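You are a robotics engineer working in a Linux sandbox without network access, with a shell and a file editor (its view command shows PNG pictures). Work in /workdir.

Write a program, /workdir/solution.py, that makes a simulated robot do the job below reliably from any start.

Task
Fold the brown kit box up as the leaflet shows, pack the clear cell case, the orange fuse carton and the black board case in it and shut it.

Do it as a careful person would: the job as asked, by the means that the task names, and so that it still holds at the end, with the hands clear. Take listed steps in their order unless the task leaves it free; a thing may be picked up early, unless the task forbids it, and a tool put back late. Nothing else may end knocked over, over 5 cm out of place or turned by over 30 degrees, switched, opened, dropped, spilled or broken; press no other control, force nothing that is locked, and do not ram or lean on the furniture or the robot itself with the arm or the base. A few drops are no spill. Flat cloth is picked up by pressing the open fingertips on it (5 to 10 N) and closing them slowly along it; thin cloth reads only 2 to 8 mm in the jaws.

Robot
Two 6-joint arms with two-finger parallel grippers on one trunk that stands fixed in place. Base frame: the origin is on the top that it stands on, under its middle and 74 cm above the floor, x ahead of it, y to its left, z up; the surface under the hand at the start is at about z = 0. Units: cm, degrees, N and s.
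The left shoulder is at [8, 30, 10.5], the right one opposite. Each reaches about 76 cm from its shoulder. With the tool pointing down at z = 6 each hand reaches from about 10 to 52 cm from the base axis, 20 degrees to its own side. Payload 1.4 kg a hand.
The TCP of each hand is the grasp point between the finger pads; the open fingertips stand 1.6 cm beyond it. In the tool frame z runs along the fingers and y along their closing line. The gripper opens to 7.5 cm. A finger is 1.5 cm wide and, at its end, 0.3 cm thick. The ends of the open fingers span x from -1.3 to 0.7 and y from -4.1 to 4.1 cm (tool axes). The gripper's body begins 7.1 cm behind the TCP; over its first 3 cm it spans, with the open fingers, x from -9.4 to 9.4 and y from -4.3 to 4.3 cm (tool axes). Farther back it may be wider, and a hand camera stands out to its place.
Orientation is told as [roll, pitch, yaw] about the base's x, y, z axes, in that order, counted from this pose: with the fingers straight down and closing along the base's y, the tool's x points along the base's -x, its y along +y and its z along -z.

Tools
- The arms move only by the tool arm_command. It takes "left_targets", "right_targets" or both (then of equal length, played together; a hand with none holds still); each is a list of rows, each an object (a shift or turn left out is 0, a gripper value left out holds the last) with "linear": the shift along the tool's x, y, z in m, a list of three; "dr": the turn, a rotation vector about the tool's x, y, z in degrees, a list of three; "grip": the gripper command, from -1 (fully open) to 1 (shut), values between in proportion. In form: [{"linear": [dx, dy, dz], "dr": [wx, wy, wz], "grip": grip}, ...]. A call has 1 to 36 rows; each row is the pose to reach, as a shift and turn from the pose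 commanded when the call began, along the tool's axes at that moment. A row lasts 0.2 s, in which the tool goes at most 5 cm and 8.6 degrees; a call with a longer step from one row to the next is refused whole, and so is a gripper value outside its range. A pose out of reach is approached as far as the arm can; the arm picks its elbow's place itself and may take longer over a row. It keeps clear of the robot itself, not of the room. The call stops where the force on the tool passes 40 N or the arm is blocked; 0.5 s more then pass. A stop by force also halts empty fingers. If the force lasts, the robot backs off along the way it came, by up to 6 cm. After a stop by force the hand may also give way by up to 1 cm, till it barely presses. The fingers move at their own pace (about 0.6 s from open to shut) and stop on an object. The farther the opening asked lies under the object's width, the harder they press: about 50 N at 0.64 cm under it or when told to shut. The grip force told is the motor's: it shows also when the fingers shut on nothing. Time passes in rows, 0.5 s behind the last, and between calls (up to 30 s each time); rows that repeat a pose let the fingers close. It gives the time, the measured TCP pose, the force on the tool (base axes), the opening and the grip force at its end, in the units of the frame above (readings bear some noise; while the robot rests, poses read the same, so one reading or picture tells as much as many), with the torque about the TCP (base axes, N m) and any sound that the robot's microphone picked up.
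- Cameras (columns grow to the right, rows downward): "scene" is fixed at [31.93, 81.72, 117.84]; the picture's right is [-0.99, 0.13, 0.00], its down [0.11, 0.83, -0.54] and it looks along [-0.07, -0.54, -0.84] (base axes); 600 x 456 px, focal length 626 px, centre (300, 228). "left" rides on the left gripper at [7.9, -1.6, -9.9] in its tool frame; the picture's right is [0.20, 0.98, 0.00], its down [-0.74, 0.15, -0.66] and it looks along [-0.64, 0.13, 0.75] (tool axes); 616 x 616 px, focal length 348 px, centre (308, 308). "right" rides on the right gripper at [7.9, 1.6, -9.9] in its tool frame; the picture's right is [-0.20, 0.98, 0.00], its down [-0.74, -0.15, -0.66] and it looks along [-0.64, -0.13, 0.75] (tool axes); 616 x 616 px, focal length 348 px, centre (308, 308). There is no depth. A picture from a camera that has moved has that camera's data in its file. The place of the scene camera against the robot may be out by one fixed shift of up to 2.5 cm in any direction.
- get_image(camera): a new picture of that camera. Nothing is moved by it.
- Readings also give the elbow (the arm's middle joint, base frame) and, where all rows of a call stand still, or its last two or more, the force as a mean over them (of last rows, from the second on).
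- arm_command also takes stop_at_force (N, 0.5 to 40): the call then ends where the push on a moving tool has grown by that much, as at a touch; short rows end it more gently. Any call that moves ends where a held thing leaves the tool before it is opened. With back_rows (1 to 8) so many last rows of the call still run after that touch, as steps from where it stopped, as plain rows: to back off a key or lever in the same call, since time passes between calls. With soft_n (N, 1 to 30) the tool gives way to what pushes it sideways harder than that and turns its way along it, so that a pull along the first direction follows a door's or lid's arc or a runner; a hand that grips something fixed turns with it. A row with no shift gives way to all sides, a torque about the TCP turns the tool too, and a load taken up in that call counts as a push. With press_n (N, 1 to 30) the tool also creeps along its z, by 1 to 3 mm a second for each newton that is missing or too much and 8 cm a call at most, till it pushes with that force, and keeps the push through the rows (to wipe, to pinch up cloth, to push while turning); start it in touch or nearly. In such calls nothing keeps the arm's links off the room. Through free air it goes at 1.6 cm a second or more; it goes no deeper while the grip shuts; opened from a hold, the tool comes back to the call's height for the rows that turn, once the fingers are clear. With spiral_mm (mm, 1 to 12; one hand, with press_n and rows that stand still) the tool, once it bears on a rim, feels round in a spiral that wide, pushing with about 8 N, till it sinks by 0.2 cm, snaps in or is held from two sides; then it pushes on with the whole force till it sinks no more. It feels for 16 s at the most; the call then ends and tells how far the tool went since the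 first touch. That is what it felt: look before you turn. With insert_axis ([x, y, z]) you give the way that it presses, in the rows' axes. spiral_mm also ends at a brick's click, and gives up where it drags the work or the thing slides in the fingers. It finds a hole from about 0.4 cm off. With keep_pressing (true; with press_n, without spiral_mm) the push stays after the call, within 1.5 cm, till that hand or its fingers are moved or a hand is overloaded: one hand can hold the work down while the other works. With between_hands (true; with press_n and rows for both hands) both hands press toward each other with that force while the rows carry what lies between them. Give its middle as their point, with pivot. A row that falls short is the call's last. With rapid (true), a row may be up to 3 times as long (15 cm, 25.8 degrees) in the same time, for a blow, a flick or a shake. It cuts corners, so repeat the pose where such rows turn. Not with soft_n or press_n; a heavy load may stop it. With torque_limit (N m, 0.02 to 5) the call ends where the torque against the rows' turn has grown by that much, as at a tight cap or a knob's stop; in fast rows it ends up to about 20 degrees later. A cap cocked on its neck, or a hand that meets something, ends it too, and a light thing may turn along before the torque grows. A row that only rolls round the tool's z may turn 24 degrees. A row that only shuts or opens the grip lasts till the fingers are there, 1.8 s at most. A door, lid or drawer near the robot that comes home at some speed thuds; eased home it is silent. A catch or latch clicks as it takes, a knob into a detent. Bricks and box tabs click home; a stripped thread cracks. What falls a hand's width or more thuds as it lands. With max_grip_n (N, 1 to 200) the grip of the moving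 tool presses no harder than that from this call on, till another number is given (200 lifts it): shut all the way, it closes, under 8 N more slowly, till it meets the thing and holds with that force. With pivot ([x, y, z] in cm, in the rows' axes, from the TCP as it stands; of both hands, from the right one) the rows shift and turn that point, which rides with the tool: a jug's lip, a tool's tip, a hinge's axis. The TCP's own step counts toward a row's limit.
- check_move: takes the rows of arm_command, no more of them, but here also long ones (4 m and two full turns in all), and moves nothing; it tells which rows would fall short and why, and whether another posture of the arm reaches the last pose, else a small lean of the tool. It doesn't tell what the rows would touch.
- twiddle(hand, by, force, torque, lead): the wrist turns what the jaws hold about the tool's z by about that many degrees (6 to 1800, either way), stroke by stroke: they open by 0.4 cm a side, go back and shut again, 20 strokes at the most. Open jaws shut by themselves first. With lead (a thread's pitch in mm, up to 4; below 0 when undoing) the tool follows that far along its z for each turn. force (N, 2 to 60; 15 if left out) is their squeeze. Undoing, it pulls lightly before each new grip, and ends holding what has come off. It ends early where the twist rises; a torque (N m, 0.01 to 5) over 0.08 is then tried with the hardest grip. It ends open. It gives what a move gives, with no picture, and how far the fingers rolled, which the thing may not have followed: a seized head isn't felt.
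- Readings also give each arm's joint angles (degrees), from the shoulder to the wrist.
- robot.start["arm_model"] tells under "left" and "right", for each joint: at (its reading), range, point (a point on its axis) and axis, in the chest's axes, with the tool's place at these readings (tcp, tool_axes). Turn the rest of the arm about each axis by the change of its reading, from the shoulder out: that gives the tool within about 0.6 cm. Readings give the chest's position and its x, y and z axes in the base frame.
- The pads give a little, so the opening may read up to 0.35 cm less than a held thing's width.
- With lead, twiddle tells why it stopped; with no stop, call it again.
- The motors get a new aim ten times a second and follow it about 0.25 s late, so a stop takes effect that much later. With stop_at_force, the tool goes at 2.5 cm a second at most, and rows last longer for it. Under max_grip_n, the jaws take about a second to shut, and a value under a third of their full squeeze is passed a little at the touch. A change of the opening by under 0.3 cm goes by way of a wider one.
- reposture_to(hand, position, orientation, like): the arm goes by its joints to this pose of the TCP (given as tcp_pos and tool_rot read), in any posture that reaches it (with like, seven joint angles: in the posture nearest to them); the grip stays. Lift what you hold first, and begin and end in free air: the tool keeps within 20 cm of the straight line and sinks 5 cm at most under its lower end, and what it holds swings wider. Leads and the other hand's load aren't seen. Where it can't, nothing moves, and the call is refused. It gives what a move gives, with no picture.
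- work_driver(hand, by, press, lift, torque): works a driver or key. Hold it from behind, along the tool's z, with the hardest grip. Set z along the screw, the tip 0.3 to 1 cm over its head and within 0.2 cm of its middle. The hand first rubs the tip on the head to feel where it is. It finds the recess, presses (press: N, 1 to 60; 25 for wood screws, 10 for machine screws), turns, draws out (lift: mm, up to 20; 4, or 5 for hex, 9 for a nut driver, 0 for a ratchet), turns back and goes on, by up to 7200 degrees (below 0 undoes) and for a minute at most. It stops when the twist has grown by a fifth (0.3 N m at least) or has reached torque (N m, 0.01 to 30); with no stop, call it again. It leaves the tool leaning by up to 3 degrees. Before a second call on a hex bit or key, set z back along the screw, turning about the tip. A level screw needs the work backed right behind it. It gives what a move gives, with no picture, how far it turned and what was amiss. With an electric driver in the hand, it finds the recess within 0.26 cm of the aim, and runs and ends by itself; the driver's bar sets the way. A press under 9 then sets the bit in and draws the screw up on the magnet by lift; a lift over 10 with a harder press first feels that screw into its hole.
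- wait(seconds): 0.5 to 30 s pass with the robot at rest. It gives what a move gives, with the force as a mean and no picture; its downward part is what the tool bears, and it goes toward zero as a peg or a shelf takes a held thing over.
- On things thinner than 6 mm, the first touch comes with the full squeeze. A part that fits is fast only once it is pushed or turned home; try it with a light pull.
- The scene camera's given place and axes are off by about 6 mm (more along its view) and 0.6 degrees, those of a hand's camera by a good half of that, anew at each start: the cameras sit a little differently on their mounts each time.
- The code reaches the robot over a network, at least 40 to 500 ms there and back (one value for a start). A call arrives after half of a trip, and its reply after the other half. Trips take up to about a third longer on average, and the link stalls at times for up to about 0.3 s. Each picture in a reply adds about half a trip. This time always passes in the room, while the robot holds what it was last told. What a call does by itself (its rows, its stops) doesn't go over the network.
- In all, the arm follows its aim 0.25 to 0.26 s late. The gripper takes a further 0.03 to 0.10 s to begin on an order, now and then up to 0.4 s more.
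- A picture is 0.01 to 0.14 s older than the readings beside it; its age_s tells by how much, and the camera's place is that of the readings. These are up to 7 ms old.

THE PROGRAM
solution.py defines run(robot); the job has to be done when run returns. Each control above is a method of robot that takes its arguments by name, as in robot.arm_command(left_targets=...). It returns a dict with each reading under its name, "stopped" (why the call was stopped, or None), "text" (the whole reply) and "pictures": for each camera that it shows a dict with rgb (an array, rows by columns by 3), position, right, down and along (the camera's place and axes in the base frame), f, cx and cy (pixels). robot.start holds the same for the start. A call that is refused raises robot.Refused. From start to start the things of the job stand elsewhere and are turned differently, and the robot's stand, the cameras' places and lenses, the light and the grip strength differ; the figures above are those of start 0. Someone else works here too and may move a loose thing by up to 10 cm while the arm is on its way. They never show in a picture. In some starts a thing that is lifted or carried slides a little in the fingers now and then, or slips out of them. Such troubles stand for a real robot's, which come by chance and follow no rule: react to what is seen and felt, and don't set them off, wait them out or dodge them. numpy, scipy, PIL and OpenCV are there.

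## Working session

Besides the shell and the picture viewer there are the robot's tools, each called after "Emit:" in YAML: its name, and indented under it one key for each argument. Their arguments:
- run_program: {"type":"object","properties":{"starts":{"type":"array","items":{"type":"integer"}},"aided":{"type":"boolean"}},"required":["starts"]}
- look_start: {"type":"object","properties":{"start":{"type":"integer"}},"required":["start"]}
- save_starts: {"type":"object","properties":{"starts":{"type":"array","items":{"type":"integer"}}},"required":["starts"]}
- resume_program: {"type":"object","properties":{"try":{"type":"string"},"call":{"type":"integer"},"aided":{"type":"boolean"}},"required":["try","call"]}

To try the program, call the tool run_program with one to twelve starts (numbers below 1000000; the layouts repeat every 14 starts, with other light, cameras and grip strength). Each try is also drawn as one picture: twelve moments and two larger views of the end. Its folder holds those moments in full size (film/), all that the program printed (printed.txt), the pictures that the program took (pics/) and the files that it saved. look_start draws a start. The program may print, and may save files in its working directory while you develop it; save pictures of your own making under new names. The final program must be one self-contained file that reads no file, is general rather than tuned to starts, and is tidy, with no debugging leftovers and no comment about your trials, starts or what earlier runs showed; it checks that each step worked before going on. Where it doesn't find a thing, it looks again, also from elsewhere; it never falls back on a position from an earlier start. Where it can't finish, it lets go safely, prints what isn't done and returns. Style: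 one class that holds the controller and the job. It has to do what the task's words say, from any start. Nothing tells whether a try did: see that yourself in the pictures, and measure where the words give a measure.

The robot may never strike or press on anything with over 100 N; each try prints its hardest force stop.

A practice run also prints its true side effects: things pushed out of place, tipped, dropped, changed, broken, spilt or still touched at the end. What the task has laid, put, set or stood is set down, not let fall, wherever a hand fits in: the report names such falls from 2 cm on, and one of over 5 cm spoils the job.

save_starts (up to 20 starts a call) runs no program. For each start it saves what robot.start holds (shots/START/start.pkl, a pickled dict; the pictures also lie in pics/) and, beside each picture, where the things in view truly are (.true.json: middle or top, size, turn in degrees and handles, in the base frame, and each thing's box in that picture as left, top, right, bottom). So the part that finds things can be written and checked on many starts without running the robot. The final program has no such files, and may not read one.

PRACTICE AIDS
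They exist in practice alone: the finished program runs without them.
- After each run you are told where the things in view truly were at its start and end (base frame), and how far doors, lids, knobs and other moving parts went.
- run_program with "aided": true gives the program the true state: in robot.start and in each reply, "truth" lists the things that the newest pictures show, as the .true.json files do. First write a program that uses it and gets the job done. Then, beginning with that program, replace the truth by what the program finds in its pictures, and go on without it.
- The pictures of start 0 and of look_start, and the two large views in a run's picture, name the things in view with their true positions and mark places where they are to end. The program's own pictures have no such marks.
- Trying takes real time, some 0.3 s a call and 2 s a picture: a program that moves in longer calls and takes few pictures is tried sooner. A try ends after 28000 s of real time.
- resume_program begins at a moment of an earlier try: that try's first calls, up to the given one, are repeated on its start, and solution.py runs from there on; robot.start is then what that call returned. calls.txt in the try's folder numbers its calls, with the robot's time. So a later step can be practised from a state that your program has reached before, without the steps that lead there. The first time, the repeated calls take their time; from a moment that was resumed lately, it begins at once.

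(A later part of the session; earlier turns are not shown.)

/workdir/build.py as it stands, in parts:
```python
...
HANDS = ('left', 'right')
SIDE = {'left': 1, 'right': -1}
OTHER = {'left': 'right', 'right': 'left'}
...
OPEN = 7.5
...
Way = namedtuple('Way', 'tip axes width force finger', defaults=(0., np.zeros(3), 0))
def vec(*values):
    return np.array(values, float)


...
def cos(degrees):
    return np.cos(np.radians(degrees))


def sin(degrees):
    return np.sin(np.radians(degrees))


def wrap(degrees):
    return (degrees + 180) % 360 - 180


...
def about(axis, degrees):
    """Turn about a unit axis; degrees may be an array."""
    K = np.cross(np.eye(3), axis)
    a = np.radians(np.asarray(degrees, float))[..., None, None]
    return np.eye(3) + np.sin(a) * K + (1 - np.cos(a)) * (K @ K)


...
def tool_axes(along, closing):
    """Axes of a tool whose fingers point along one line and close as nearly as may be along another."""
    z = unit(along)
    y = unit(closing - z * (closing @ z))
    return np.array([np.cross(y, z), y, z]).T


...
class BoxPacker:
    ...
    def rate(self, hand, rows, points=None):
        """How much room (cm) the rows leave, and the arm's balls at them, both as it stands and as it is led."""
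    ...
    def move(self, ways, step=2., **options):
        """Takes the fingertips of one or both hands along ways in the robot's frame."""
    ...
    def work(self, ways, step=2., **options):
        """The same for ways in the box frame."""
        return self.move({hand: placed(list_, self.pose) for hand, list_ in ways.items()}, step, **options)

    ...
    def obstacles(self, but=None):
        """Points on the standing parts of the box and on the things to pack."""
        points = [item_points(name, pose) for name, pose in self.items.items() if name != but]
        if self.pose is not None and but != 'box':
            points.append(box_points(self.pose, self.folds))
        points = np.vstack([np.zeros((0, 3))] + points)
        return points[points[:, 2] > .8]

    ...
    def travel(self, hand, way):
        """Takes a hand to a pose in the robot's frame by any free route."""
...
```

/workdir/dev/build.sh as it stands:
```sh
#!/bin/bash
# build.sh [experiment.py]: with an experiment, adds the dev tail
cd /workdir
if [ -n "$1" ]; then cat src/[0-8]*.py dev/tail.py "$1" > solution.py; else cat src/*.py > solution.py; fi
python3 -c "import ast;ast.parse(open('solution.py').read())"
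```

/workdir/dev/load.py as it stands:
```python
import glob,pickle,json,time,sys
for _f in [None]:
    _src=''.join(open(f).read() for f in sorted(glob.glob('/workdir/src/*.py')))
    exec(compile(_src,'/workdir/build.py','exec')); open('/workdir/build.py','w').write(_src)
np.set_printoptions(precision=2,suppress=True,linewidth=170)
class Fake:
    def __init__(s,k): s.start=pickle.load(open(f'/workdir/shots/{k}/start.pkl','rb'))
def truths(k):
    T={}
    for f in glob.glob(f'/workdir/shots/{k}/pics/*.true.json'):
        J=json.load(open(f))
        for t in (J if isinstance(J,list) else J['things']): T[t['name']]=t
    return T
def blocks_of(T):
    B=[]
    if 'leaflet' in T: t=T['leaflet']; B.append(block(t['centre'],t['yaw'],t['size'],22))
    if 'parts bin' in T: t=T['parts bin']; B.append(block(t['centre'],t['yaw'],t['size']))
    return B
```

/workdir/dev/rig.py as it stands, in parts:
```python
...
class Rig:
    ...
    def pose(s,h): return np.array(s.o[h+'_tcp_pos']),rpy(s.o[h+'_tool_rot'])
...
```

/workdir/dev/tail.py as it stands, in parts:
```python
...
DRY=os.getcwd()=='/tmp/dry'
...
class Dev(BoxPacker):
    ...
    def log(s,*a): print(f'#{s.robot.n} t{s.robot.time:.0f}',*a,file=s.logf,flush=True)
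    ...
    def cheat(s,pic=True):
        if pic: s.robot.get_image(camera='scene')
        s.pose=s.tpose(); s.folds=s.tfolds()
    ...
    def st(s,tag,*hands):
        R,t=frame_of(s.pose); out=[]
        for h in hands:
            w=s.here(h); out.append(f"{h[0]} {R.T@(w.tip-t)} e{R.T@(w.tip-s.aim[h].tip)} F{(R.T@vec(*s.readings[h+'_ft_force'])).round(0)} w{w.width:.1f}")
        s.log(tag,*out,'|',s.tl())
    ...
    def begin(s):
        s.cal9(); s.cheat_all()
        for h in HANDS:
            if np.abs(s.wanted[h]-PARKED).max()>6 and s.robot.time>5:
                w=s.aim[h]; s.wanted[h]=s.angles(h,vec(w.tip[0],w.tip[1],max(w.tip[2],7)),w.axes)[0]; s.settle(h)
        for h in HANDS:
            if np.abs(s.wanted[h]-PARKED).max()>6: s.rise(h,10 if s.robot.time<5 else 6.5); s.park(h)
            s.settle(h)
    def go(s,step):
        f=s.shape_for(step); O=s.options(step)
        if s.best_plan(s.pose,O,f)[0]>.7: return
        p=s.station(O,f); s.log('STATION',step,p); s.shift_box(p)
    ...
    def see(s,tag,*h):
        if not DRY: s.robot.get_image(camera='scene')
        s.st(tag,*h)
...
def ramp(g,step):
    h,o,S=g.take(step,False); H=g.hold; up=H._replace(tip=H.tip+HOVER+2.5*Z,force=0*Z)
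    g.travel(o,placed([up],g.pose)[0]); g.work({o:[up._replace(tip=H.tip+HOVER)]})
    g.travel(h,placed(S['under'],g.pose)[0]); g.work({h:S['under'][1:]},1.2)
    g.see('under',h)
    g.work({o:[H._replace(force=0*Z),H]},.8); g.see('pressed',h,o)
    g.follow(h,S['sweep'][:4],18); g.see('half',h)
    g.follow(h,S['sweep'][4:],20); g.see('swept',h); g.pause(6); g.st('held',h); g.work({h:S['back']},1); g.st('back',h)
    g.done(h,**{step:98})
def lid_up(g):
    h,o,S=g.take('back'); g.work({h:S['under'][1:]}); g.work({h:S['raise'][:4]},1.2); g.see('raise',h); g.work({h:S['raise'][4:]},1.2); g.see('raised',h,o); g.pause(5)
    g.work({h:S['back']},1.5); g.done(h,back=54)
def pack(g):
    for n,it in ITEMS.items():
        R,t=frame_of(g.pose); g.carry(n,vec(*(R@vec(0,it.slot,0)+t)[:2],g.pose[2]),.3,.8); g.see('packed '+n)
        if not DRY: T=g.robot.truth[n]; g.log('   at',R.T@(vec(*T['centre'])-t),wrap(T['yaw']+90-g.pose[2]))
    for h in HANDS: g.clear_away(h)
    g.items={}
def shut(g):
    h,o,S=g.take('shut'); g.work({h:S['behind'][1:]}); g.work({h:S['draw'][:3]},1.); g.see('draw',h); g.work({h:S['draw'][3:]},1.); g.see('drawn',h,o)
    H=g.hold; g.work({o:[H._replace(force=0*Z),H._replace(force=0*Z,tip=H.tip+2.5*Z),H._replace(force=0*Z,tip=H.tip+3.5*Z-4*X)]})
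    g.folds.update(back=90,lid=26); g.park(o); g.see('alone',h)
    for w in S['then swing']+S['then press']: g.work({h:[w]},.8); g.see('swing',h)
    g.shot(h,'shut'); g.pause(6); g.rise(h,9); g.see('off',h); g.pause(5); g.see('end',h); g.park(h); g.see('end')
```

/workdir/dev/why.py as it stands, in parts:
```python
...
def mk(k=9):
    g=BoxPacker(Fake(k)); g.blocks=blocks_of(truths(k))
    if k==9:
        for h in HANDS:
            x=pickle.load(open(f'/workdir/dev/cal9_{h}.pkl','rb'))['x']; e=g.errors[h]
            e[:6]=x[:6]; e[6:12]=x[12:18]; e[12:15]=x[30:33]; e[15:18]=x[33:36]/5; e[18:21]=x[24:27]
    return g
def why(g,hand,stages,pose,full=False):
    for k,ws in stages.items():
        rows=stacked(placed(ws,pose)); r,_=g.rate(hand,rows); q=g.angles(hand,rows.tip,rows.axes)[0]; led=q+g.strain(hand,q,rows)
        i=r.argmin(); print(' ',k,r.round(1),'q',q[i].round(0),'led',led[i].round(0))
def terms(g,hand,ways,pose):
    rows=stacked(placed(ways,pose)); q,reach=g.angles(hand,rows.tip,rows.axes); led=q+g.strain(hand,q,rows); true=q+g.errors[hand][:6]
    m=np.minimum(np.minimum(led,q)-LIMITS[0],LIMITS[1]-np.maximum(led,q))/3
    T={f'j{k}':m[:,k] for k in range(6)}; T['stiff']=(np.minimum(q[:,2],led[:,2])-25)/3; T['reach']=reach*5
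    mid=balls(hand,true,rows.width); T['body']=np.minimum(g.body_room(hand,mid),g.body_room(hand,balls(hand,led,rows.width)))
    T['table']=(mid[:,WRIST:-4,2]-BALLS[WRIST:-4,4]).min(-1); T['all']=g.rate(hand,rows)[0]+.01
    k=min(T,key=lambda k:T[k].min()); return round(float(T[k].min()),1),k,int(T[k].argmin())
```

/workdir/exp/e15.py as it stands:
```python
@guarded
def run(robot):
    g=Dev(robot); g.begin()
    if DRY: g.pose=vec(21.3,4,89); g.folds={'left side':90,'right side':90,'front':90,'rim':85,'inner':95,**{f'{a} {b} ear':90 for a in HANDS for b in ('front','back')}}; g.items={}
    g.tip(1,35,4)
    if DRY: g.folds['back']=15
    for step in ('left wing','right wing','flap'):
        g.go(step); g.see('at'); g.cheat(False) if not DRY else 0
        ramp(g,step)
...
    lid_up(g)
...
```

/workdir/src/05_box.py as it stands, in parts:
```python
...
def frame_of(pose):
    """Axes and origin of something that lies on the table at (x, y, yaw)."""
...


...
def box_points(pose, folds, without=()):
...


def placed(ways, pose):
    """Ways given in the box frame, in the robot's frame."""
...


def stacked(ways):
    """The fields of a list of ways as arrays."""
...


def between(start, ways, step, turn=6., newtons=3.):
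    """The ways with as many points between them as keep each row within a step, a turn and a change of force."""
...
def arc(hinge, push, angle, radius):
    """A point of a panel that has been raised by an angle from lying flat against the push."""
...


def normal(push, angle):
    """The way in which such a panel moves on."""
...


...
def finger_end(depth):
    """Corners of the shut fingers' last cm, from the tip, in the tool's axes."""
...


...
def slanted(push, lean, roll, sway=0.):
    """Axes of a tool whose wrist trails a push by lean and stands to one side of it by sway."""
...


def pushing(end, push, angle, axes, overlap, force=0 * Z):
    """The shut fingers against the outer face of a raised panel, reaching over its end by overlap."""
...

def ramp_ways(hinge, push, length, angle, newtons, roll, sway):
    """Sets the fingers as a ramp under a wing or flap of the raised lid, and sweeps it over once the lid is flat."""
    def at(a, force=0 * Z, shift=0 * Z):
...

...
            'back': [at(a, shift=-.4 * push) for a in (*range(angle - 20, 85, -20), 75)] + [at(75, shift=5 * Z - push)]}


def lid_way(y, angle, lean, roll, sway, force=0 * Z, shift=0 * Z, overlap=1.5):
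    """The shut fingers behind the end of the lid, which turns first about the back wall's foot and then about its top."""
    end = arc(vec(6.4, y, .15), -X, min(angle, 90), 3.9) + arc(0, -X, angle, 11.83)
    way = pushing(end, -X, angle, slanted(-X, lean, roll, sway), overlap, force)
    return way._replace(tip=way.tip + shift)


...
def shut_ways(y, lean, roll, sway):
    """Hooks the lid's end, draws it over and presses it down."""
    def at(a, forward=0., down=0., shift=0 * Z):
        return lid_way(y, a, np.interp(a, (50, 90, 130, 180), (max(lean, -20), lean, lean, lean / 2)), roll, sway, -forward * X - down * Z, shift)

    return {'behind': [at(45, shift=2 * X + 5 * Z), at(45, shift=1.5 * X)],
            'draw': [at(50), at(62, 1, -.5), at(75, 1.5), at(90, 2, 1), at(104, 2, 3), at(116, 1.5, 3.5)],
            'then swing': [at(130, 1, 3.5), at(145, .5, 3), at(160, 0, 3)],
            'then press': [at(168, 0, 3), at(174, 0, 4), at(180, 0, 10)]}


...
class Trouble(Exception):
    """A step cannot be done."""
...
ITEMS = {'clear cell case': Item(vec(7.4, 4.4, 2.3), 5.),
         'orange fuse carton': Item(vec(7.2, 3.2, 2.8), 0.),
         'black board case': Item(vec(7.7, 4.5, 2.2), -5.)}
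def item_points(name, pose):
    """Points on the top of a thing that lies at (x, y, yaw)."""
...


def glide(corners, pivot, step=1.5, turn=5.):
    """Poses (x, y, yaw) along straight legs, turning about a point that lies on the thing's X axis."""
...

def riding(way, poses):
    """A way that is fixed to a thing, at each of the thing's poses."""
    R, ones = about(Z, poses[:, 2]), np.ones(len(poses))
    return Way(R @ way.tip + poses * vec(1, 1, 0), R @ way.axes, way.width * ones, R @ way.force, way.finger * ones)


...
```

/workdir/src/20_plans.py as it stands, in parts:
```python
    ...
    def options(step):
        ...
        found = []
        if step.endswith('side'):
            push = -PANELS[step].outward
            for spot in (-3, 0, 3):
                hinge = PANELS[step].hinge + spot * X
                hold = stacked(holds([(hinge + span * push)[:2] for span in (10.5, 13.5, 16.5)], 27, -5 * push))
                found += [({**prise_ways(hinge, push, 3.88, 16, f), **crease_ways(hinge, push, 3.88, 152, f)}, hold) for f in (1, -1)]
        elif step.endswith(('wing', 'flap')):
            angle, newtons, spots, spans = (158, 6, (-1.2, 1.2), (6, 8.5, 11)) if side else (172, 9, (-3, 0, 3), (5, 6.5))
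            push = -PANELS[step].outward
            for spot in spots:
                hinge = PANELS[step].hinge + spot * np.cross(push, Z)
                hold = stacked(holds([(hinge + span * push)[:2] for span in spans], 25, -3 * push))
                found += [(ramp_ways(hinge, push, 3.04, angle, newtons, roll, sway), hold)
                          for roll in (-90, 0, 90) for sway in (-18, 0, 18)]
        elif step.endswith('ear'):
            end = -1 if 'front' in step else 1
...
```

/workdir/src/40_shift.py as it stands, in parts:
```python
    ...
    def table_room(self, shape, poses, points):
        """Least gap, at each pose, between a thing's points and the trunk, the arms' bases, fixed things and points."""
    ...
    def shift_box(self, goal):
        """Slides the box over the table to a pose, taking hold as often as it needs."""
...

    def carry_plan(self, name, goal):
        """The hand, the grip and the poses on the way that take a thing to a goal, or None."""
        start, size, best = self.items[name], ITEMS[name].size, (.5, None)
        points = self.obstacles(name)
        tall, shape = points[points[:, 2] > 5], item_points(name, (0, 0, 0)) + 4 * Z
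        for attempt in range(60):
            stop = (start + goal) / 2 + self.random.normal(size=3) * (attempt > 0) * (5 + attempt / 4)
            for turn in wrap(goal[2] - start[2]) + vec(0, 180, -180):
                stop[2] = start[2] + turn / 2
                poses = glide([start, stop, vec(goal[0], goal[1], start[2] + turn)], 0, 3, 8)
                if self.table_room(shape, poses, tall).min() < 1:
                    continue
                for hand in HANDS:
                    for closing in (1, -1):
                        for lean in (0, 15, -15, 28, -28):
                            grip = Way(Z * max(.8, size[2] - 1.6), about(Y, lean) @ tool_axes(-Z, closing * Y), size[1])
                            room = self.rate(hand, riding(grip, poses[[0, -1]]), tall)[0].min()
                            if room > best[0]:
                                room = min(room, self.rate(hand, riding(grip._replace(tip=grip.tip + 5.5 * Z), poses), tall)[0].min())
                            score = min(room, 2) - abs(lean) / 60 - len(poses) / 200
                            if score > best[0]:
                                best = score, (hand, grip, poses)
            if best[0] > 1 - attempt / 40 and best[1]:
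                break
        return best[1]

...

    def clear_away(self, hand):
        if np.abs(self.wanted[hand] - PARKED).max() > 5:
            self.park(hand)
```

```bash
cd /workdir; export OMP_NUM_THREADS=1
python3 - <<'E'
s=open('src/05_box.py').read()
a=s.index("def ramp_ways"); b=s.index("def lid_way")
s=s[:a]+'''def ramp_ways(hinge, push, length, angle, newtons, roll, sway):
    """Sets the fingers as a ramp under a wing or flap of the raised lid, and sweeps it over once the lid is flat."""
    def at(a, force=0 * Z, shift=0 * Z):
        axes = slanted(push, np.interp(a, (40, 110), (34 if roll else 28, 18)), roll, sway)
        way = pushing(arc(hinge, push, a, length), push, a, axes, np.interp(a, (45, 75, 130), (1.7, 1.3, .9)), force)
        sunk = max(.3 - (way.tip + finger_end(1) @ axes.T)[:, 2].min(), 0) * (a < 90)
        return way._replace(tip=way.tip + shift + sunk * Z)

    return {'under': [at(38, shift=-2.8 * push + 5 * Z), at(38, shift=-2.8 * push), at(38)],
            'sweep': [at(a, newtons * normal(push, max(a, 78))) for a in (*range(45, angle - 8, 15), angle, angle, angle)],
            'back': [at(a, shift=-.4 * push) for a in (*range(angle - 20, 85, -20), 75)] + [at(75, shift=5 * Z - push)]}


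'''+s[b:]
open('src/05_box.py','w').write(s)
s=open('dev/tail.py').read()
s=s.replace("""g.st('above',h)
    for w in between(S['under'][0],S['under'][1:],1.3): g.work({h:[w]}); g.st('  down',h)
""","""g.work({h:S['under'][1:]},1.2)
""")
open('dev/tail.py','w').write(s)
s=open('exp/e15.py').read()
s+='''    g.go('back'); g.see('at'); g.cheat(False) if not DRY else 0
    lid_up(g)
    g.go('shut'); g.see('at'); g.cheat(False) if not DRY else 0
    g.log('PACK')
    if DRY: g.items={n:p for n,p in zip(ITEMS,(vec(21.6,-48.1,120),vec(31.6,-42.1,-90),vec(10.8,-47.2,128)))}
    pack(g); g.cheat() if not DRY else 0
    g.strict=False; shut(g)
'''
open('exp/e15.py','w').write(s)
E
dev/build.sh exp/e15.py && time python3 dev/dry.py 9; cut -c1-150 /tmp/dry/log.txt | grep -E 'TIP|PLAN|STATION|TROUBLE|PACK|packed'
```

```text
TROUBLE no hand can carry the clear cell case
#7 t8 TIP 1.9 left [ 4.  -9.4  1.3] [ 0.2  0.  -1. ]
#14 t26 STATION left wing [22.  3. 45.]
#20 t35 PLAN left wing 1.9 left [16.1 13.5  5.4] 0 hold [16.1  0.2  0.3] [ 0.2  0.4 -0.9]
#41 t82 STATION right wing [16.  3. 15.]
#46 t92 PLAN right wing 2.0 right [ 16.6 -13.5   5.6] 0 hold [16.1 -0.2  0.3] [-0.1 -0.2 -1. ]
#66 t129 STATION flap [ 16. -12.  45.]
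#72 t141 PLAN flap 1.9 left [26.9  2.5  5.6] 0 hold [15.6  3.   0.3] [ 0.4  0.2 -0.9]
#93 t187 STATION back [ 16.  -9. -30.]
#100 t201 PLAN back 1.3 right [23.4 -1.9  8.2] 0 hold [1.  4.  0.3] [ 0.4 -0.  -0.9]
#112 t240 PACK
TROUBLE no hand can carry the clear cell case
real	0m27.864s
user	0m23.107s
sys	0m4.570s
```

```bash
cd /workdir; export OMP_NUM_THREADS=1; cat > /tmp/w.py <<'E'
exec(open('/workdir/dev/why.py').read())
g=mk(9); g.pose=vec(16,-9,-30)
g.folds={'left side':90,'right side':90,'front':90,'rim':85,'inner':95,**{f'{a} {b} ear':90 for a in HANDS for b in ('front','back')},'back':54,'left wing':97,'right wing':97,'flap':102}
pts=box_points(g.pose,g.folds); tall=pts[pts[:,2]>5]
for y in (5,0,-5):
  for c in (1,-1):
    out=[]
    for lean in (0,15,-15,28,-28):
        w=Way(vec(0,y,1.1),about(Y,lean)@tool_axes(-Z,c*Y),4.4); rows=stacked(placed([w],g.pose))
        out.append((round(float(g.rate('right',rows,tall)[0][0]),1),terms(g,'right',[w],g.pose)[:2]))
    print(y,c,out)
for n,p in zip(ITEMS,(vec(21.6,-48.1,120),vec(31.6,-42.1,-90),vec(10.8,-47.2,128))):
  for c in (1,-1):
    print(n,c,[terms(g,'right',[Way(vec(0,0,1.1),about(Y,lean)@tool_axes(-Z,c*Y),4.4)],p)[:2] for lean in (0,15,-15,28,-28)])
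E
python3 /tmp/w.py
```

```text
5 1 [(-0.7, (4.1, 'table')), (-1.1, (2.9, 'table')), (1.2, (4.3, 'table')), (-3.5, (1.2, 'table')), (2.0, (2.0, 'body'))]
5 -1 [(1.5, (4.1, 'table')), (-1.2, (4.2, 'table')), (3.1, (3.1, 'table')), (0.1, (4.1, 'table')), (1.3, (1.3, 'body'))]
0 1 [(1.7, (4.1, 'table')), (-2.4, (3.0, 'table')), (2.3, (2.3, 'body')), (-4.2, (1.2, 'table')), (-0.6, (-0.6, 'body'))]
0 -1 [(1.4, (4.1, 'table')), (-1.4, (4.2, 'table')), (3.2, (3.2, 'table')), (-0.0, (4.1, 'table')), (0.2, (0.2, 'body'))]
-5 1 [(-0.7, (3.1, 'body')), (-2.6, (3.0, 'table')), (1.4, (2.7, 'body')), (-3.6, (1.3, 'table')), (0.1, (0.1, 'body'))]
-5 -1 [(-0.0, (2.5, 'body')), (-1.5, (2.8, 'body')), (2.2, (2.2, 'body')), (-0.1, (3.1, 'body')), (-2.6, (-2.6, 'body'))]
clear cell case 1 [(-14.7, 'j5'), (-13.5, 'j5'), (-15.7, 'j5'), (-12.5, 'j5'), (-16.6, 'j5')]
clear cell case -1 [(4.1, 'table'), (4.2, 'table'), (3.0, 'table'), (3.9, 'body'), (1.3, 'j3')]
orange fuse carton 1 [(3.9, 'table'), (2.8, 'table'), (4.0, 'table'), (1.1, 'table'), (3.9, 'table')]
orange fuse carton -1 [(3.8, 'table'), (1.4, 'j5'), (2.7, 'table'), (-1.7, 'j5'), (1.0, 'table')]
black board case 1 [(-13.5, 'j5'), (-10.2, 'j5'), (-15.7, 'j5'), (-6.0, 'j5'), (-17.2, 'j5')]
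black board case -1 [(0.7, 'body'), (-2.2, 'body'), (3.2, 'table'), (-3.0, 'body'), (1.5, 'table')]
```

```bash
cd /workdir; export OMP_NUM_THREADS=1; python3 - <<'E'
s=open('src/40_shift.py').read()
a=s.index("    def carry_plan"); b=s.index("    def clear_away")
s=s[:a]+'''    def item_grips(self, name, pose, points):
        """The room that each hand, way of closing and lean has for taking a thing at a pose."""
        size = ITEMS[name].size
        grips = [Way(Z * max(.9, size[2] - 1.6), about(Y, lean) @ tool_axes(-Z, closing * Y), size[1] + 1)
                 for closing in (1, -1) for lean in (-26, -13, 0, 13, 26)]
        rows = stacked(placed(grips + [grip._replace(tip=grip.tip + 5.5 * Z) for grip in grips], pose))
        return grips, np.array([self.rate(hand, rows, points)[0].reshape(2, -1).min(0) for hand in HANDS])

    def carry_plan(self, name, goal):
        """The hand, the grip, and the poses and heights on the way that take a thing to a goal, or None."""
        start, points = self.items[name], self.obstacles(name)
        tall, shape = points[points[:, 2] > 4.6], item_points(name, (0, 0, 0)) + 4 * Z
        grips, at_start = self.item_grips(name, start, tall)
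        choices = []
        for turn in wrap(goal[2] - start[2]) + vec(0, 180, -180):
            end = vec(goal[0], goal[1], start[2] + turn)
            rooms = np.minimum(at_start, self.item_grips(name, end, tall)[1])
            choices += [(min(rooms[h, k], 2) + 6 * (-1 - grips[k].axes[2, 2]) - abs(turn) / 300, HANDS[h], grips[k], end)
                        for h, k in np.argwhere(rooms > .6)]
        choices.sort(key=lambda choice: -choice[0])
        for attempt in range(120 * bool(choices)):
            _, hand, grip, end = choices[attempt % min(len(choices), 6)]
            wander = attempt // 6 * vec(.7, .7, 2)
            stops = [start + (end - start) * k + self.random.normal(size=3) * wander for k in (.4, .75)]
            poses = glide([start, *stops, end], 0, 2, 8)
            heights = np.interp(self.table_room(shape * vec(1, 1, 0), poses, points * vec(1, 1, 0)), (3, 7), (5, 2))
            rows = riding(grip, poses)
            if self.table_room(shape, poses, tall).min() > .8 and \\
                    self.rate(hand, rows._replace(tip=rows.tip + heights[:, None] * Z), tall)[0].min() > .5:
                return hand, grip, poses, heights
        return None

    def carry(self, name, goal, floor=0., spread_=3.):
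        """Picks a thing up and sets it down at a goal; tells whether it was still in the jaws there."""
        plan = self.carry_plan(name, goal)
        if plan is None:
            raise Trouble(f'no hand can carry the {name}')
        hand, grip, poses, heights = plan

        def at(pose, height, width):
            return placed([grip._replace(tip=grip.tip + height * Z, width=width)], pose)[0]

        self.clear_away(OTHER[hand])
        self.travel(hand, at(poses[0], 5.5, OPEN))
        self.move({hand: [at(poses[0], 0, OPEN)]})
        self.move({hand: [at(poses[0], 0, 0)] * 2}, max_grip_n=25)
        self.move({hand: [at(pose, height, 0) for pose, height in zip(poses, heights)] + [at(poses[-1], floor, 0)]}, 2.5)
        width = ITEMS[name].size[1] + spread_
        self.move({hand: [at(poses[-1], floor, width)] * 2 + [at(poses[-1], 5.5, width)]})
        self.items[name] = poses[-1]

'''+s[b:]
open('src/40_shift.py','w').write(s)
s=open('exp/e15.py').read()
s=s.replace("    g.go('shut'); g.see('at'); g.cheat(False) if not DRY else 0\n","    g.shift_box(vec(24,-6,55)); g.see('at'); g.cheat(False) if not DRY else 0\n")
s=s.replace("    g.strict=False; shut(g)","    g.go('shut'); g.see('at'); g.cheat(False) if not DRY else 0\n    g.strict=False; shut(g)")
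open('exp/e15.py','w').write(s)
E
dev/build.sh exp/e15.py && time python3 dev/dry.py 9; cut -c1-150 /tmp/dry/log.txt | grep -E 'TIP|PLAN|STATION|TROUBLE|PACK|packed|slide'
```

```text
TROUBLE no hand can carry the black board case
#7 t8 TIP 1.9 left [ 4.  -9.4  1.3] [ 0.2  0.  -1. ]
#14 t26 STATION left wing [22.  3. 45.]
#14 t26 slide left [ 0.  -9.3  1.7] [ 0.  0. -1.] 10
#20 t35 PLAN left wing 1.9 left [16.1 13.5  5.4] 0 hold [16.1  0.2  0.3] [ 0.2  0.4 -0.9]
#41 t82 STATION right wing [16.  3. 15.]
#41 t82 slide left [0.  9.3 1.7] [ 0.  0. -1.] 8
#46 t92 PLAN right wing 2.0 right [ 16.6 -13.5   5.6] 0 hold [16.1 -0.2  0.3] [-0.1 -0.2 -1. ]
#66 t129 STATION flap [ 16. -12.  45.]
#66 t129 slide right [ 0.  -9.3  1.7] [ 0.  0. -1.] 12
#72 t141 PLAN flap 1.9 left [26.9  2.5  5.6] 0 hold [15.6  3.   0.3] [ 0.4  0.2 -0.9]
#93 t187 STATION back [ 16.  -9. -30.]
#93 t187 slide right [0.  9.3 1.7] [ 0.  0. -1.] 17
#100 t201 PLAN back 1.3 right [23.4 -1.9  8.2] 0 hold [1.  4.  0.3] [ 0.4 -0.  -0.9]
#112 t240 slide right [0.  9.3 1.7] [ 0.  0. -1.] 19
#120 t254 PACK
#125 t270 packed clear cell case |  box[  20.9  -14.1 -131. ]
#130 t284 packed orange fuse carton |  box[  20.9  -14.1 -131. ]
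TROUBLE no hand can carry the black board case
real	0m26.204s
user	0m22.275s
sys	0m3.915s
```

```bash
cd /workdir; export OMP_NUM_THREADS=1; python3 - <<'E'
s=open('src/40_shift.py').read()
s=s.replace('''            wander = attempt // 6 * vec(.7, .7, 2)
            stops = [start + (end - start) * k + self.random.normal(size=3) * wander for k in (.4, .75)]
''','''            stops = round_the_base(hand, start, end) + self.random.normal(size=3) * (attempt // 6) * vec(.5, .5, 1.5)
''')
open('src/40_shift.py','w').write(s)
s=open('src/05_box.py').read()
s=s.replace('''def riding(way, poses):''','''def round_the_base(hand, start, end):
    """Three poses between two others, on an arc that keeps well off an arm's base."""
    base, k = vec(6, 30 * SIDE[hand], 0), vec(.25, .5, .75)
    x, y, yaw = (np.array([start, end]) - base).T
    radius, azimuth, yaw = (a + (b - a) * k for a, b in (np.hypot(x, y), np.arctan2(y, x), yaw))
    radius = np.maximum(radius, 23)
    return base + np.c_[radius * np.cos(azimuth), radius * np.sin(azimuth), yaw]


def riding(way, poses):''')
open('src/05_box.py','w').write(s)
E
dev/build.sh exp/e15.py && time python3 dev/dry.py 9; cut -c1-150 /tmp/dry/log.txt | grep -E 'TIP|PLAN|STATION|TROUBLE|PACK|packed|slide' | tail -8
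```

```text
TROUBLE no hand can carry the black board case
#93 t187 STATION back [ 16.  -9. -30.]
#93 t187 slide right [0.  9.3 1.7] [ 0.  0. -1.] 17
#100 t201 PLAN back 1.3 right [23.4 -1.9  8.2] 0 hold [1.  4.  0.3] [ 0.4 -0.  -0.9]
#112 t240 slide right [0.  9.3 1.7] [ 0.  0. -1.] 19
#120 t254 PACK
#125 t271 packed clear cell case |  box[  20.9  -14.1 -131. ]
#130 t285 packed orange fuse carton |  box[  20.9  -14.1 -131. ]
TROUBLE no hand can carry the black board case
real	0m23.122s
user	0m19.388s
sys	0m3.689s
```

```bash
cd /workdir; export OMP_NUM_THREADS=1; cat > /tmp/w.py <<'E'
exec(open('/workdir/dev/why.py').read())
g=mk(9); g.pose=vec(24,-6,55)
g.folds={'left side':90,'right side':90,'front':90,'rim':85,'inner':95,**{f'{a} {b} ear':90 for a in HANDS for b in ('front','back')},'back':54,'left wing':97,'right wing':97,'flap':102}
pts=box_points(g.pose,g.folds); tall=pts[pts[:,2]>4.6]
n='black board case'; R,t=frame_of(g.pose)
print(g.item_grips(n,vec(10.8,-47.2,128),tall)[1][1])
for yaw in (55,235): print(g.item_grips(n,vec(*(R@vec(0,-5,0)+t)[:2],yaw),tall)[1][1])
E
python3 /tmp/w.py
```

```text
[-17.05 -15.54 -13.57 -10.88  -7.01   0.48   3.22   0.63  -1.89  -3.  ]
[  3.65   2.31  -0.32  -3.    -4.99 -15.34 -15.8  -16.43 -17.15 -17.87]
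[-17.87 -17.15 -16.43 -15.8  -15.34  -4.99  -3.    -0.32   2.31   3.65]
```

```bash
cd /workdir; export OMP_NUM_THREADS=1; python3 - <<'E'
s=open('dev/tail.py').read()
s=s.replace("        R,t=frame_of(g.pose); g.carry(n,","        if 'board' in n: g.carry(n,vec(31,-38,-15))\n        R,t=frame_of(g.pose); g.carry(n,")
open('dev/tail.py','w').write(s)
E
dev/build.sh exp/e15.py && time python3 dev/dry.py 9; cut -c1-150 /tmp/dry/log.txt | grep -E 'TIP|PLAN|STATION|TROUBLE|PACK|packed|slide' | tail -8
```

```text
#93 t187 slide right [0.  9.3 1.7] [ 0.  0. -1.] 17
#100 t201 PLAN back 1.3 right [23.4 -1.9  8.2] 0 hold [1.  4.  0.3] [ 0.4 -0.  -0.9]
#112 t240 slide right [0.  9.3 1.7] [ 0.  0. -1.] 19
#120 t254 PACK
#125 t271 packed clear cell case |  box[  20.9  -14.1 -131. ]
#130 t285 packed orange fuse carton |  box[  20.9  -14.1 -131. ]
#140 t312 packed black board case |  box[  20.9  -14.1 -131. ]
#141 t315 PLAN shut 0.7 right [20.6  2.  14.9] 0 hold [-1.5  5.   2.6] [ 0.3 -0.5 -0.8]
real	0m24.144s
user	0m20.731s
sys	0m3.352s
```

Emit:
resume_program:
  try: "056_start9"
  call: 289
  aided: true

```text
start 9: the program ran to its end; ended at 1120 s after 147 calls; force stops 1, the hardest at 40 N; side effects: kit cells is still touched; picture: runs/065_start9/film.png
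truly, at the start (base frame, cm): brown kit box middle [20.9, -14.1, 0.2], turned 139.0 degrees; clear cell case middle [0.9, -11.5, 1.2], turned 148.0 degrees; brown kit box inside top [20.8, -14.3, 0.3], turned 139.0 degrees; orange fuse carton middle [20.2, 21.5, 1.4], turned -114.0 degrees; black board case middle [10.8, -47.2, 1.1], turned 38.0 degrees; parts bin middle [53.5, 35.0, 6.3], turned -90.0 degrees; brown kit box left side middle [29.2, -21.5, 0.2], turned to 0.0 degrees (shut 90.0, open 0.0); brown kit box left front ear middle [34.8, -15.1, 0.2], turned to 0.0 degrees (shut 90.0, open 0.0); brown kit box left back ear middle [23.7, -27.7, 0.2], turned to 0.0 degrees (shut 90.0, open 0.0); leaflet middle [54.7, -15.6, 13.3], turned -85.0 degrees; brown kit box left lid wing middle [17.6, -33.2, 0.2], turned to 0.0 degrees (shut 90.0, open 0.0); brown kit box front wall middle [26.4, -7.8, 0.2], turned to -0.0 degrees (shut 90.0, open 0.0); brown kit box back wall middle [15.3, -20.4, 0.2], turned to -0.0 degrees (shut 90.0, open 0.0); brown kit box wall top middle [27.9, -6.1, 0.2], turned to -0.0 degrees (shut 90.0, open 0.0); brown kit box inner wall middle [29.4, -4.4, 0.2], turned to 0.0 degrees (shut 90.0, open 0.0); brown kit box lid middle [10.2, -26.3, 0.2], turned to -0.0 degrees (shut 90.0, open 0.0)
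truly, at the end (base frame, cm): brown kit box middle [24.3, -5.8, 0.1], turned -35.0 degrees; clear cell case middle [20.5, -2.9, 1.4], turned 144.0 degrees; brown kit box inside top [24.4, -5.7, 0.3], turned -35.0 degrees; orange fuse carton middle [31.6, -42.1, 1.4], turned -180.0 degrees; black board case middle [10.8, -47.2, 1.1], turned 38.0 degrees; brown kit box left side middle [16.9, -0.5, 2.1], turned to 90.3 degrees (shut 90.0, open 0.0); brown kit box left front ear middle [15.3, -6.9, 2.1], turned to 89.5 degrees (shut 90.0, open 0.0); brown kit box left back ear middle [22.2, 3.0, 2.1], turned to 92.6 degrees (shut 90.0, open 0.0); brown kit box inner wall middle [21.0, -10.5, 2.2], turned to 96.1 degrees (shut 90.0, open 0.0); brown kit box wall top middle [20.8, -10.8, 4.1], turned to 82.8 degrees (shut 90.0, open 0.0); brown kit box front wall middle [20.6, -11.1, 2.1], turned to 89.3 degrees (shut 90.0, open 0.0); brown kit box back wall middle [28.9, 0.5, 1.5], turned to 45.3 degrees (shut 90.0, open 0.0); brown kit box right back ear middle [33.5, -4.9, 2.1], turned to 89.6 degrees (shut 90.0, open 0.0); brown kit box left lid wing middle [24.6, 9.3, 8.3], turned to 94.6 degrees (shut 90.0, open 0.0); brown kit box right side middle [31.8, -11.1, 2.1], turned to 90.1 degrees (shut 90.0, open 0.0); brown kit box lid middle [32.1, 5.0, 7.1], turned to 0.4 degrees (shut 90.0, open 0.0)
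truly, parts that move: brown kit box left side turns from 90 (shut) to 0 (open) degrees: 0 at the start, 0 to 90.4 on the way, 90.3 at the end; brown kit box left front ear turns from 90 (shut) to 0 (open) degrees: 0 at the start, 0 to 89.5 on the way, 89.5 at the end; brown kit box left back ear turns from 90 (shut) to 0 (open) degrees: 0 at the start, 0 to 92.9 on the way, 92.6 at the end; brown kit box left lid wing turns from 90 (shut) to 0 (open) degrees: 0 at the start, 0 to 94.8 on the way, 94.6 at the end; brown kit box front wall turns from 90 (shut) to 0 (open) degrees: -0 at the start, -0 to 89.3 on the way, 89.3 at the end; brown kit box back wall turns from 90 (shut) to 0 (open) degrees: -0 at the start, -0 to 90.7 on the way, 45.3 at the end; brown kit box wall top turns from 90 (shut) to 0 (open) degrees: -0 at the start, -0 to 82.8 on the way, 82.8 at the end; brown kit box inner wall turns from 90 (shut) to 0 (open) degrees: 0 at the start, 0 to 96.1 on the way, 96.1 at the end
TROUBLE move failed
```

```bash
cd /workdir; d=$(ls -d runs/* | tail -1); cut -c1-170 $d/log.txt | sed 's/ box\[.*//' | tail -n +6 | grep -vE 'found|slide|held|back [lr]| at '
```

```text
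#17 t839 STATION left wing [22.  3. 45.]
#24 t853 PLAN left wing 1.9 left [16.1 13.5  5.4] 0 hold [16.1  0.2  0.3] [ 0.2  0.4 -0.9]
#30 t872 under l [15.9 11.   0.2] e[-0.2  0.3 -0.3] F[-2.  4.  1.] w0.0 | 
#32 t876 pressed l [16.  11.1 -0. ] e[-0.1  0.4 -0.4] F[-2.  3. -1.] w0.0 r [16.   0.1 -0.2] e[-0.1 -0.1 -0.5] F[ 1. -5. 24.] w0.0 | back=12
#37 t880 half l [16.5  7.5  2.9] e[ 0.4 -1.6  1. ] F[-3.  9. -2.] w0.0 | 
#44 t886 swept l [16.5  6.2  1. ] e[ 0.4 -0.8  0. ] F[2. 1. 3.] w0.0 | 
#50 t908 DONE LW=95
#50 t908 STATION right wing [18.  3.  0.]
#58 t927 PLAN right wing 2.0 right [ 16.6 -13.5   5.6] 0 hold [16.1  2.3  0.3] [-0.  -0.2 -1. ]
#63 t936 under r [ 16.5 -10.7   0.5] e[-0.2 -0.  -0.1] F[-4. -3.  1.] w0.0 | 
#65 t939 pressed r [ 16.5 -11.    0.3] e[-0.1 -0.3 -0.3] F[-4. -2.  1.] w0.0 l [16.1  2.4 -0.2] e[-0.   0.1 -0.5] F[-4.  4. 24.] w0.0 | RW=21
#70 t944 half r [16.4 -7.6  2.8] e[0.2 1.5 0.8] F[-6. -8. -1.] w0.0 | RW=107
#77 t950 swept r [16.4 -6.1  1. ] e[0.3 0.9 0. ] F[ 1. -0.  5.] w0.0 | RW=165
#83 t970 DONE 
#83 t970 STATION flap [ 22.  12. -60.]
#91 t991 PLAN flap 1.9 right [26.9 -2.5  5.6] 0 hold [15.6 -3.   0.3] [ 0.4 -0.  -0.9]
#96 t1003 under r [24.1 -2.5  0.6] e[-0. -0. -0.] F[ 3.  5. -1.] w0.0 | 
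#98 t1007 pressed r [24.5 -2.5  0.3] e[ 0.4 -0.1 -0.4] F[ 2.  4. -0.] w0.0 l [15.  -3.1 -0.7] e[-0.6 -0.1 -1. ] F[ 2.  0. 23.] w0.0 | flap=29
#103 t1012 half r [22.1 -2.7  2. ] e[-0.4  0.3  0.1] F[ 7.  3. -1.] w0.0 | flap=91
#111 t1019 swept r [20.5 -2.7  0.6] e[0.2 0.3 0. ] F[ 3. -0. 15.] w0.0 | flap=172
#117 t1040 DONE 
#118 t1040 PLAN back 1.1 right [23.4 -1.9  8.2] 0 hold [ 1.  -4.   0.3] [ 0.4 -0.  -0.9]
#120 t1048 hold l [ 0.3 -4.4 -0.2] e[-0.7 -0.4 -0.5] F[ 2.  1. 17.] w0.0 | 
#124 t1057 raise r [16.4 -1.8 10.8] e[-0.3  0.1  0.3] F[ 2. -1. -3.] w0.0 | back=42 lid=11
#126 t1060 raised r [ 3.9 -2.8 13.9] e[-0.4  0.2  0.1] F[ 4. -3. -2.] w0.0 l [ 0.3 -4.4 -0.2] e[-0.7 -0.4 -0.5] F[ 2.  1. 17.] w0.0 | back=91 lid=14
#132 t1078 DONE back=47 lid=1
#142 t1100 PACK
#147 t1120 FAILED {'right': (array([-48.4,  -6. , 126.1,  49.6,  92.9,  13.9]), array([ 59.5,   9.9, 116.6,  43.8,  88.9,   6.7]))} 
#147 t1120 after r [0.1 5.  2. ] e[0. 0. 0.] F[ 2.  0. -0.] w4.3 | 
TROUBLE move failed
```

```bash
cd /workdir; export OMP_NUM_THREADS=1
python3 - <<'E'
s=open('src/40_shift.py').read()
s=s.replace('''[at(poses[-1], floor, 0)]}, 2.5)
''','''[at(poses[-1], floor + 1, 0)] * 2}, 2.5)
        self.move({hand: [at(poses[-1], floor, 0)]}, .3)
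''')
s=s.replace("self.move({hand: [at(poses[0], 0, OPEN)]})","self.move({hand: [at(poses[0], 1, OPEN), at(poses[0], .4, OPEN), at(poses[0], 0, OPEN)]})")
open('src/40_shift.py','w').write(s)
s=open('src/20_plans.py').read()
s=s.replace("(158, 6, (-1.2, 1.2), (6, 8.5, 11)) if side else (172, 9,","(160, 3.5, (-1.2, 1.2), (6, 8.5, 11)) if side else (172, 7.5,")
open('src/20_plans.py','w').write(s)
E
cat > exp/e16.py <<'E'
@guarded
def run(robot):
    g=Dev(robot); g.begin()
    if DRY:
        g.pose=vec(24.3,-5.8,55); g.folds={'left side':90,'right side':90,'front':90,'rim':85,'inner':95,**{f'{a} {b} ear':90 for a in HANDS for b in ('front','back')},'back':47}
    g.items={n:p for n,p in zip(ITEMS,(vec(21.6,-48.1,120),vec(31.6,-42.1,-90),vec(10.8,-47.2,128)))}
    known={'left wing':95,'right wing':99,'flap':103,'left side':90,'right side':90,'front':90,'rim':85,'inner':95,**{f'{a} {b} ear':90 for a in HANDS for b in ('front','back')},'back':47}
    g.tfolds=lambda old=g.tfolds: {**known,**old()}
    g.folds={**known,**g.folds}
    pack(g); g.cheat() if not DRY else 0
    g.go('shut'); g.see('at'); g.cheat(False) if not DRY else 0
    g.strict=False; shut(g)
E
sed -i 's/at(45, shift=2 \* X + 5 \* Z), at(45, shift=1.5 \* X)\]/at(40, shift=2 * X + 5 * Z), at(40, shift=1.5 * X)]/; s/\[at(50), at(62, 1, -.5)/[at(47), at(62, 1, -.5)/' src/05_box.py
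dev/build.sh exp/e16.py && time python3 dev/dry.py 9; cut -c1-150 /tmp/dry/log.txt | grep -E 'TIP|PLAN|STATION|TROUBLE|PACK|packed|slide' | tail -8; grep -n "^431\|^430\|^432" runs/065_start9/calls.txt
```

```text
#13 t25 packed clear cell case | RW=99 flap=103 RS=90 RFE=90 RBE=90 box[  20.9  -14.1 -131. ]
#19 t44 packed orange fuse carton |  box[  20.9  -14.1 -131. ]
#31 t73 packed black board case |  box[  20.9  -14.1 -131. ]
#32 t76 PLAN shut 0.7 right [21.5  2.  13.9] 0 hold [-1.5  5.   2.6] [ 0.3 -0.5 -0.8]
430:430 1100.1 s arm_command
431:431 1100.3 s get_image
432:432 1105.1 s arm_command
real	0m2.427s
user	0m1.832s
sys	0m0.428s
```

Emit:
resume_program:
  try: "065_start9"
  call: 431
  aided: true

```text
start 9: the program ran to its end; ended at 1293 s after 73 calls; force stops 0; side effects: none; picture: runs/066_start9/film.png
truly, at the start (base frame, cm): brown kit box middle [20.9, -14.1, 0.2], turned 139.0 degrees; clear cell case middle [0.9, -11.5, 1.2], turned 148.0 degrees; brown kit box inside top [20.8, -14.3, 0.3], turned 139.0 degrees; orange fuse carton middle [20.2, 21.5, 1.4], turned -114.0 degrees; black board case middle [10.8, -47.2, 1.1], turned 38.0 degrees; parts bin middle [53.5, 35.0, 6.3], turned -90.0 degrees; brown kit box left side middle [29.2, -21.5, 0.2], turned to 0.0 degrees (shut 90.0, open 0.0); brown kit box left front ear middle [34.8, -15.1, 0.2], turned to 0.0 degrees (shut 90.0, open 0.0); brown kit box left back ear middle [23.7, -27.7, 0.2], turned to 0.0 degrees (shut 90.0, open 0.0); leaflet middle [54.7, -15.6, 13.3], turned -85.0 degrees; brown kit box left lid wing middle [17.6, -33.2, 0.2], turned to 0.0 degrees (shut 90.0, open 0.0); brown kit box front wall middle [26.4, -7.8, 0.2], turned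 to -0.0 degrees (shut 90.0, open 0.0); brown kit box back wall middle [15.3, -20.4, 0.2], turned to -0.0 degrees (shut 90.0, open 0.0); brown kit box wall top middle [27.9, -6.1, 0.2], turned to -0.0 degrees (shut 90.0, open 0.0); brown kit box inner wall middle [29.4, -4.4, 0.2], turned to 0.0 degrees (shut 90.0, open 0.0); brown kit box lid middle [10.2, -26.3, 0.2], turned to -0.0 degrees (shut 90.0, open 0.0)
truly, at the end (base frame, cm): brown kit box middle [23.9, -5.9, 0.2], turned -62.0 degrees; clear cell case middle [21.8, -1.9, 1.5], turned 120.0 degrees; brown kit box inside top [24.1, -5.9, 0.3], turned -62.0 degrees; orange fuse carton middle [24.1, -5.5, 1.7], turned 116.0 degrees; black board case middle [26.6, -10.4, 1.4], turned 119.0 degrees; brown kit box lid flap middle [27.6, -3.9, 13.8], turned to 102.8 degrees (shut 90.0, open 0.0); brown kit box right lid wing middle [33.0, -10.7, 8.7], turned to 98.5 degrees (shut 90.0, open 0.0); brown kit box left lid wing middle [24.9, 4.3, 8.7], turned to 94.6 degrees (shut 90.0, open 0.0); brown kit box right side middle [28.3, -14.0, 2.1], turned to 89.7 degrees (shut 90.0, open 0.0); brown kit box wall top middle [18.6, -8.9, 4.1], turned to 82.8 degrees (shut 90.0, open 0.0); brown kit box front wall middle [18.3, -9.0, 2.1], turned to 89.3 degrees (shut 90.0, open 0.0); brown kit box inner wall middle [18.9, -8.7, 2.2], turned to 96.1 degrees (shut 90.0, open 0.0); brown kit box lid middle [30.3, -2.5, 8.9], turned to 54.8 degrees (shut 90.0, open 0.0); brown kit box right back ear middle [32.6, -9.1, 2.1], turned to 88.6 degrees (shut 90.0, open 0.0); brown kit box left back ear middle [26.0, 3.0, 2.1], turned to 89.2 degrees (shut 90.0, open 0.0); brown kit box left side middle [19.6, 2.1, 2.1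], turned to 90.1 degrees (shut 90.0, open 0.0)
truly, parts that move: brown kit box left side turns from 90 (shut) to 0 (open) degrees: 0 at the start, 0 to 90.4 on the way, 90.1 at the end; brown kit box left front ear turns from 90 (shut) to 0 (open) degrees: 0 at the start, 0 to 0 on the way, 0 at the end; brown kit box left back ear turns from 90 (shut) to 0 (open) degrees: 0 at the start, 0 to 92.9 on the way, 89.2 at the end; brown kit box left lid wing turns from 90 (shut) to 0 (open) degrees: 0 at the start, 0 to 159.7 on the way, 94.6 at the end; brown kit box front wall turns from 90 (shut) to 0 (open) degrees: -0 at the start, -0 to 89.3 on the way, 89.3 at the end; brown kit box back wall turns from 90 (shut) to 0 (open) degrees: -0 at the start, -0 to 90.7 on the way, 83.2 at the end; brown kit box wall top turns from 90 (shut) to 0 (open) degrees: -0 at the start, -0 to 82.8 on the way, 82.8 at the end; brown kit box inner wall turns from 90 (shut) to 0 (open) degrees: 0 at the start, 0 to 96.1 on the way, 96.1 at the end
```

```bash
cd /workdir; d=$(ls -d runs/* | tail -1); cut -c1-190 $d/log.txt | grep -vE 'found|slide'
```

```text
#13 t1129 packed clear cell case | LW=95 RW=99 flap=103 LS=90 RS=90 front=89 rim=83 inner=96 LFE=90 LBE=93 RFE=90 RBE=90 back=45 box[24.3 -5.8 55. ]
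#13 t1129    at [-0.   4.9  1.5] -180.0
#20 t1151 packed orange fuse carton |  box[24.3 -5.8 55. ]
#20 t1151    at [ 0.4 -0.2  1.7] 179.0
#33 t1186 packed black board case |  box[24.4 -5.8 55. ]
#33 t1186    at [ 0.1 -5.3  1.4] -180.0
#35 t1189 STATION shut [24. -6. 30.]
#41 t1232 at |  box[24.1 -5.7 30. ]
#41 t1232 PLAN shut 0.9 right [21.5 -1.7 14. ] 0 hold [-1.5  5.   2.6] [ 0.4 -0.2 -0.9]
#43 t1237 hold l [-1.7  5.1  2.4] e[-0.2  0.1 -0.2] F[-1. -2. 14.] w0.0 |  box[24.1 -5.7 30. ]
#47 t1246 draw r [11.5 -1.8 14.2] e[-0.2 -0.1  0. ] F[9. 0. 4.] w0.0 | back=72 lid=4 box[24.1 -5.7 30. ]
#49 t1249 drawn r [ 1.6 -1.8 12.7] e[-0.8 -0.1 -0.9] F[6. 1. 2.] w0.0 l [-1.7  5.1  2.4] e[-0.2  0.1 -0.2] F[-1. -1. 14.] w0.0 | back=91 lid=29 box[24.1 -5.7 30. ]
#53 t1261 alone r [ 1.5 -1.8 12.7] e[-0.9 -0.1 -0.9] F[5. 0. 2.] w0.0 |  box[24.1 -5.7 30. ]
#55 t1263 swing r [-0.5 -2.  11.4] e[-0.6  0.  -0.7] F[8. 2. 4.] w0.0 | lid=42 box[24.  -5.9 29. ]
#57 t1265 swing r [-1.9 -2.  10. ] e[-0.1 -0.  -0.2] F[-0. -3.  0.] w0.0 | lid=54 box[23.9 -5.9 29. ]
#59 t1266 swing r [-2.9 -2.1  7.6] e[ 0.1 -0.1 -0.2] F[-1.  1.  4.] w0.0 | lid=69 box[23.9 -5.9 29. ]
#61 t1268 swing r [-3.4 -2.2  6. ] e[ 0.1 -0.2 -0.4] F[-2.  1.  0.] w0.0 | lid=79 box[23.9 -5.9 29. ]
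#63 t1270 swing r [-3.6 -2.1  4.8] e[-0.  -0.1 -0.5] F[-3. -1.  0.] w0.0 | lid=86 box[24.  -5.9 29. ]
#65 t1271 swing r [-4.3 -2.5  3.5] e[-0.6 -0.5 -0.7] F[0. 1. 9.] w0.0 | lid=93 box[23.9 -5.9 28. ]
#69 t1280 off r [-3.5 -2.1  8.9] e[ 0.2 -0.  -0.1] F[ 1.  1. -2.] w0.0 | LBE=89 back=83 lid=72 box[23.9 -5.9 28. ]
#71 t1286 end r [-3.4 -2.1  9. ] e[ 0.3 -0.1  0. ] F[ 1.  0. -2.] w0.0 |  box[23.9 -5.9 28. ]
#73 t1292 end | lid=55 box[23.9 -5.9 28. ]
```

```bash
cd /workdir; d=$(ls -d runs/* | tail -1); ls $d $d/pics | head -60; ls *.png /tmp/*leaf* 2>/dev/null
```

```text
runs/066_start9:
calls.txt
film
film.png
log.txt
pics
printed.txt
shut.png
solution.py

runs/066_start9/pics:
494_scene.json
494_scene.png
495_scene.json
495_scene.png
507_scene.json
507_scene.png
514_scene.json
514_scene.png
527_scene.json
527_scene.png
529_scene.json
529_scene.png
535_scene.json
535_scene.png
541_scene.json
541_scene.png
543_scene.json
543_scene.png
547_scene.json
547_scene.png
549_scene.json
549_scene.png
551_scene.json
551_scene.png
553_scene.json
553_scene.png
555_scene.json
555_scene.png
557_scene.json
557_scene.png
559_scene.json
559_scene.png
560_right.json
560_right.png
563_scene.json
563_scene.png
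565_scene.json
565_scene.png
567_scene.json
567_scene.png
/tmp/leaf.png
```

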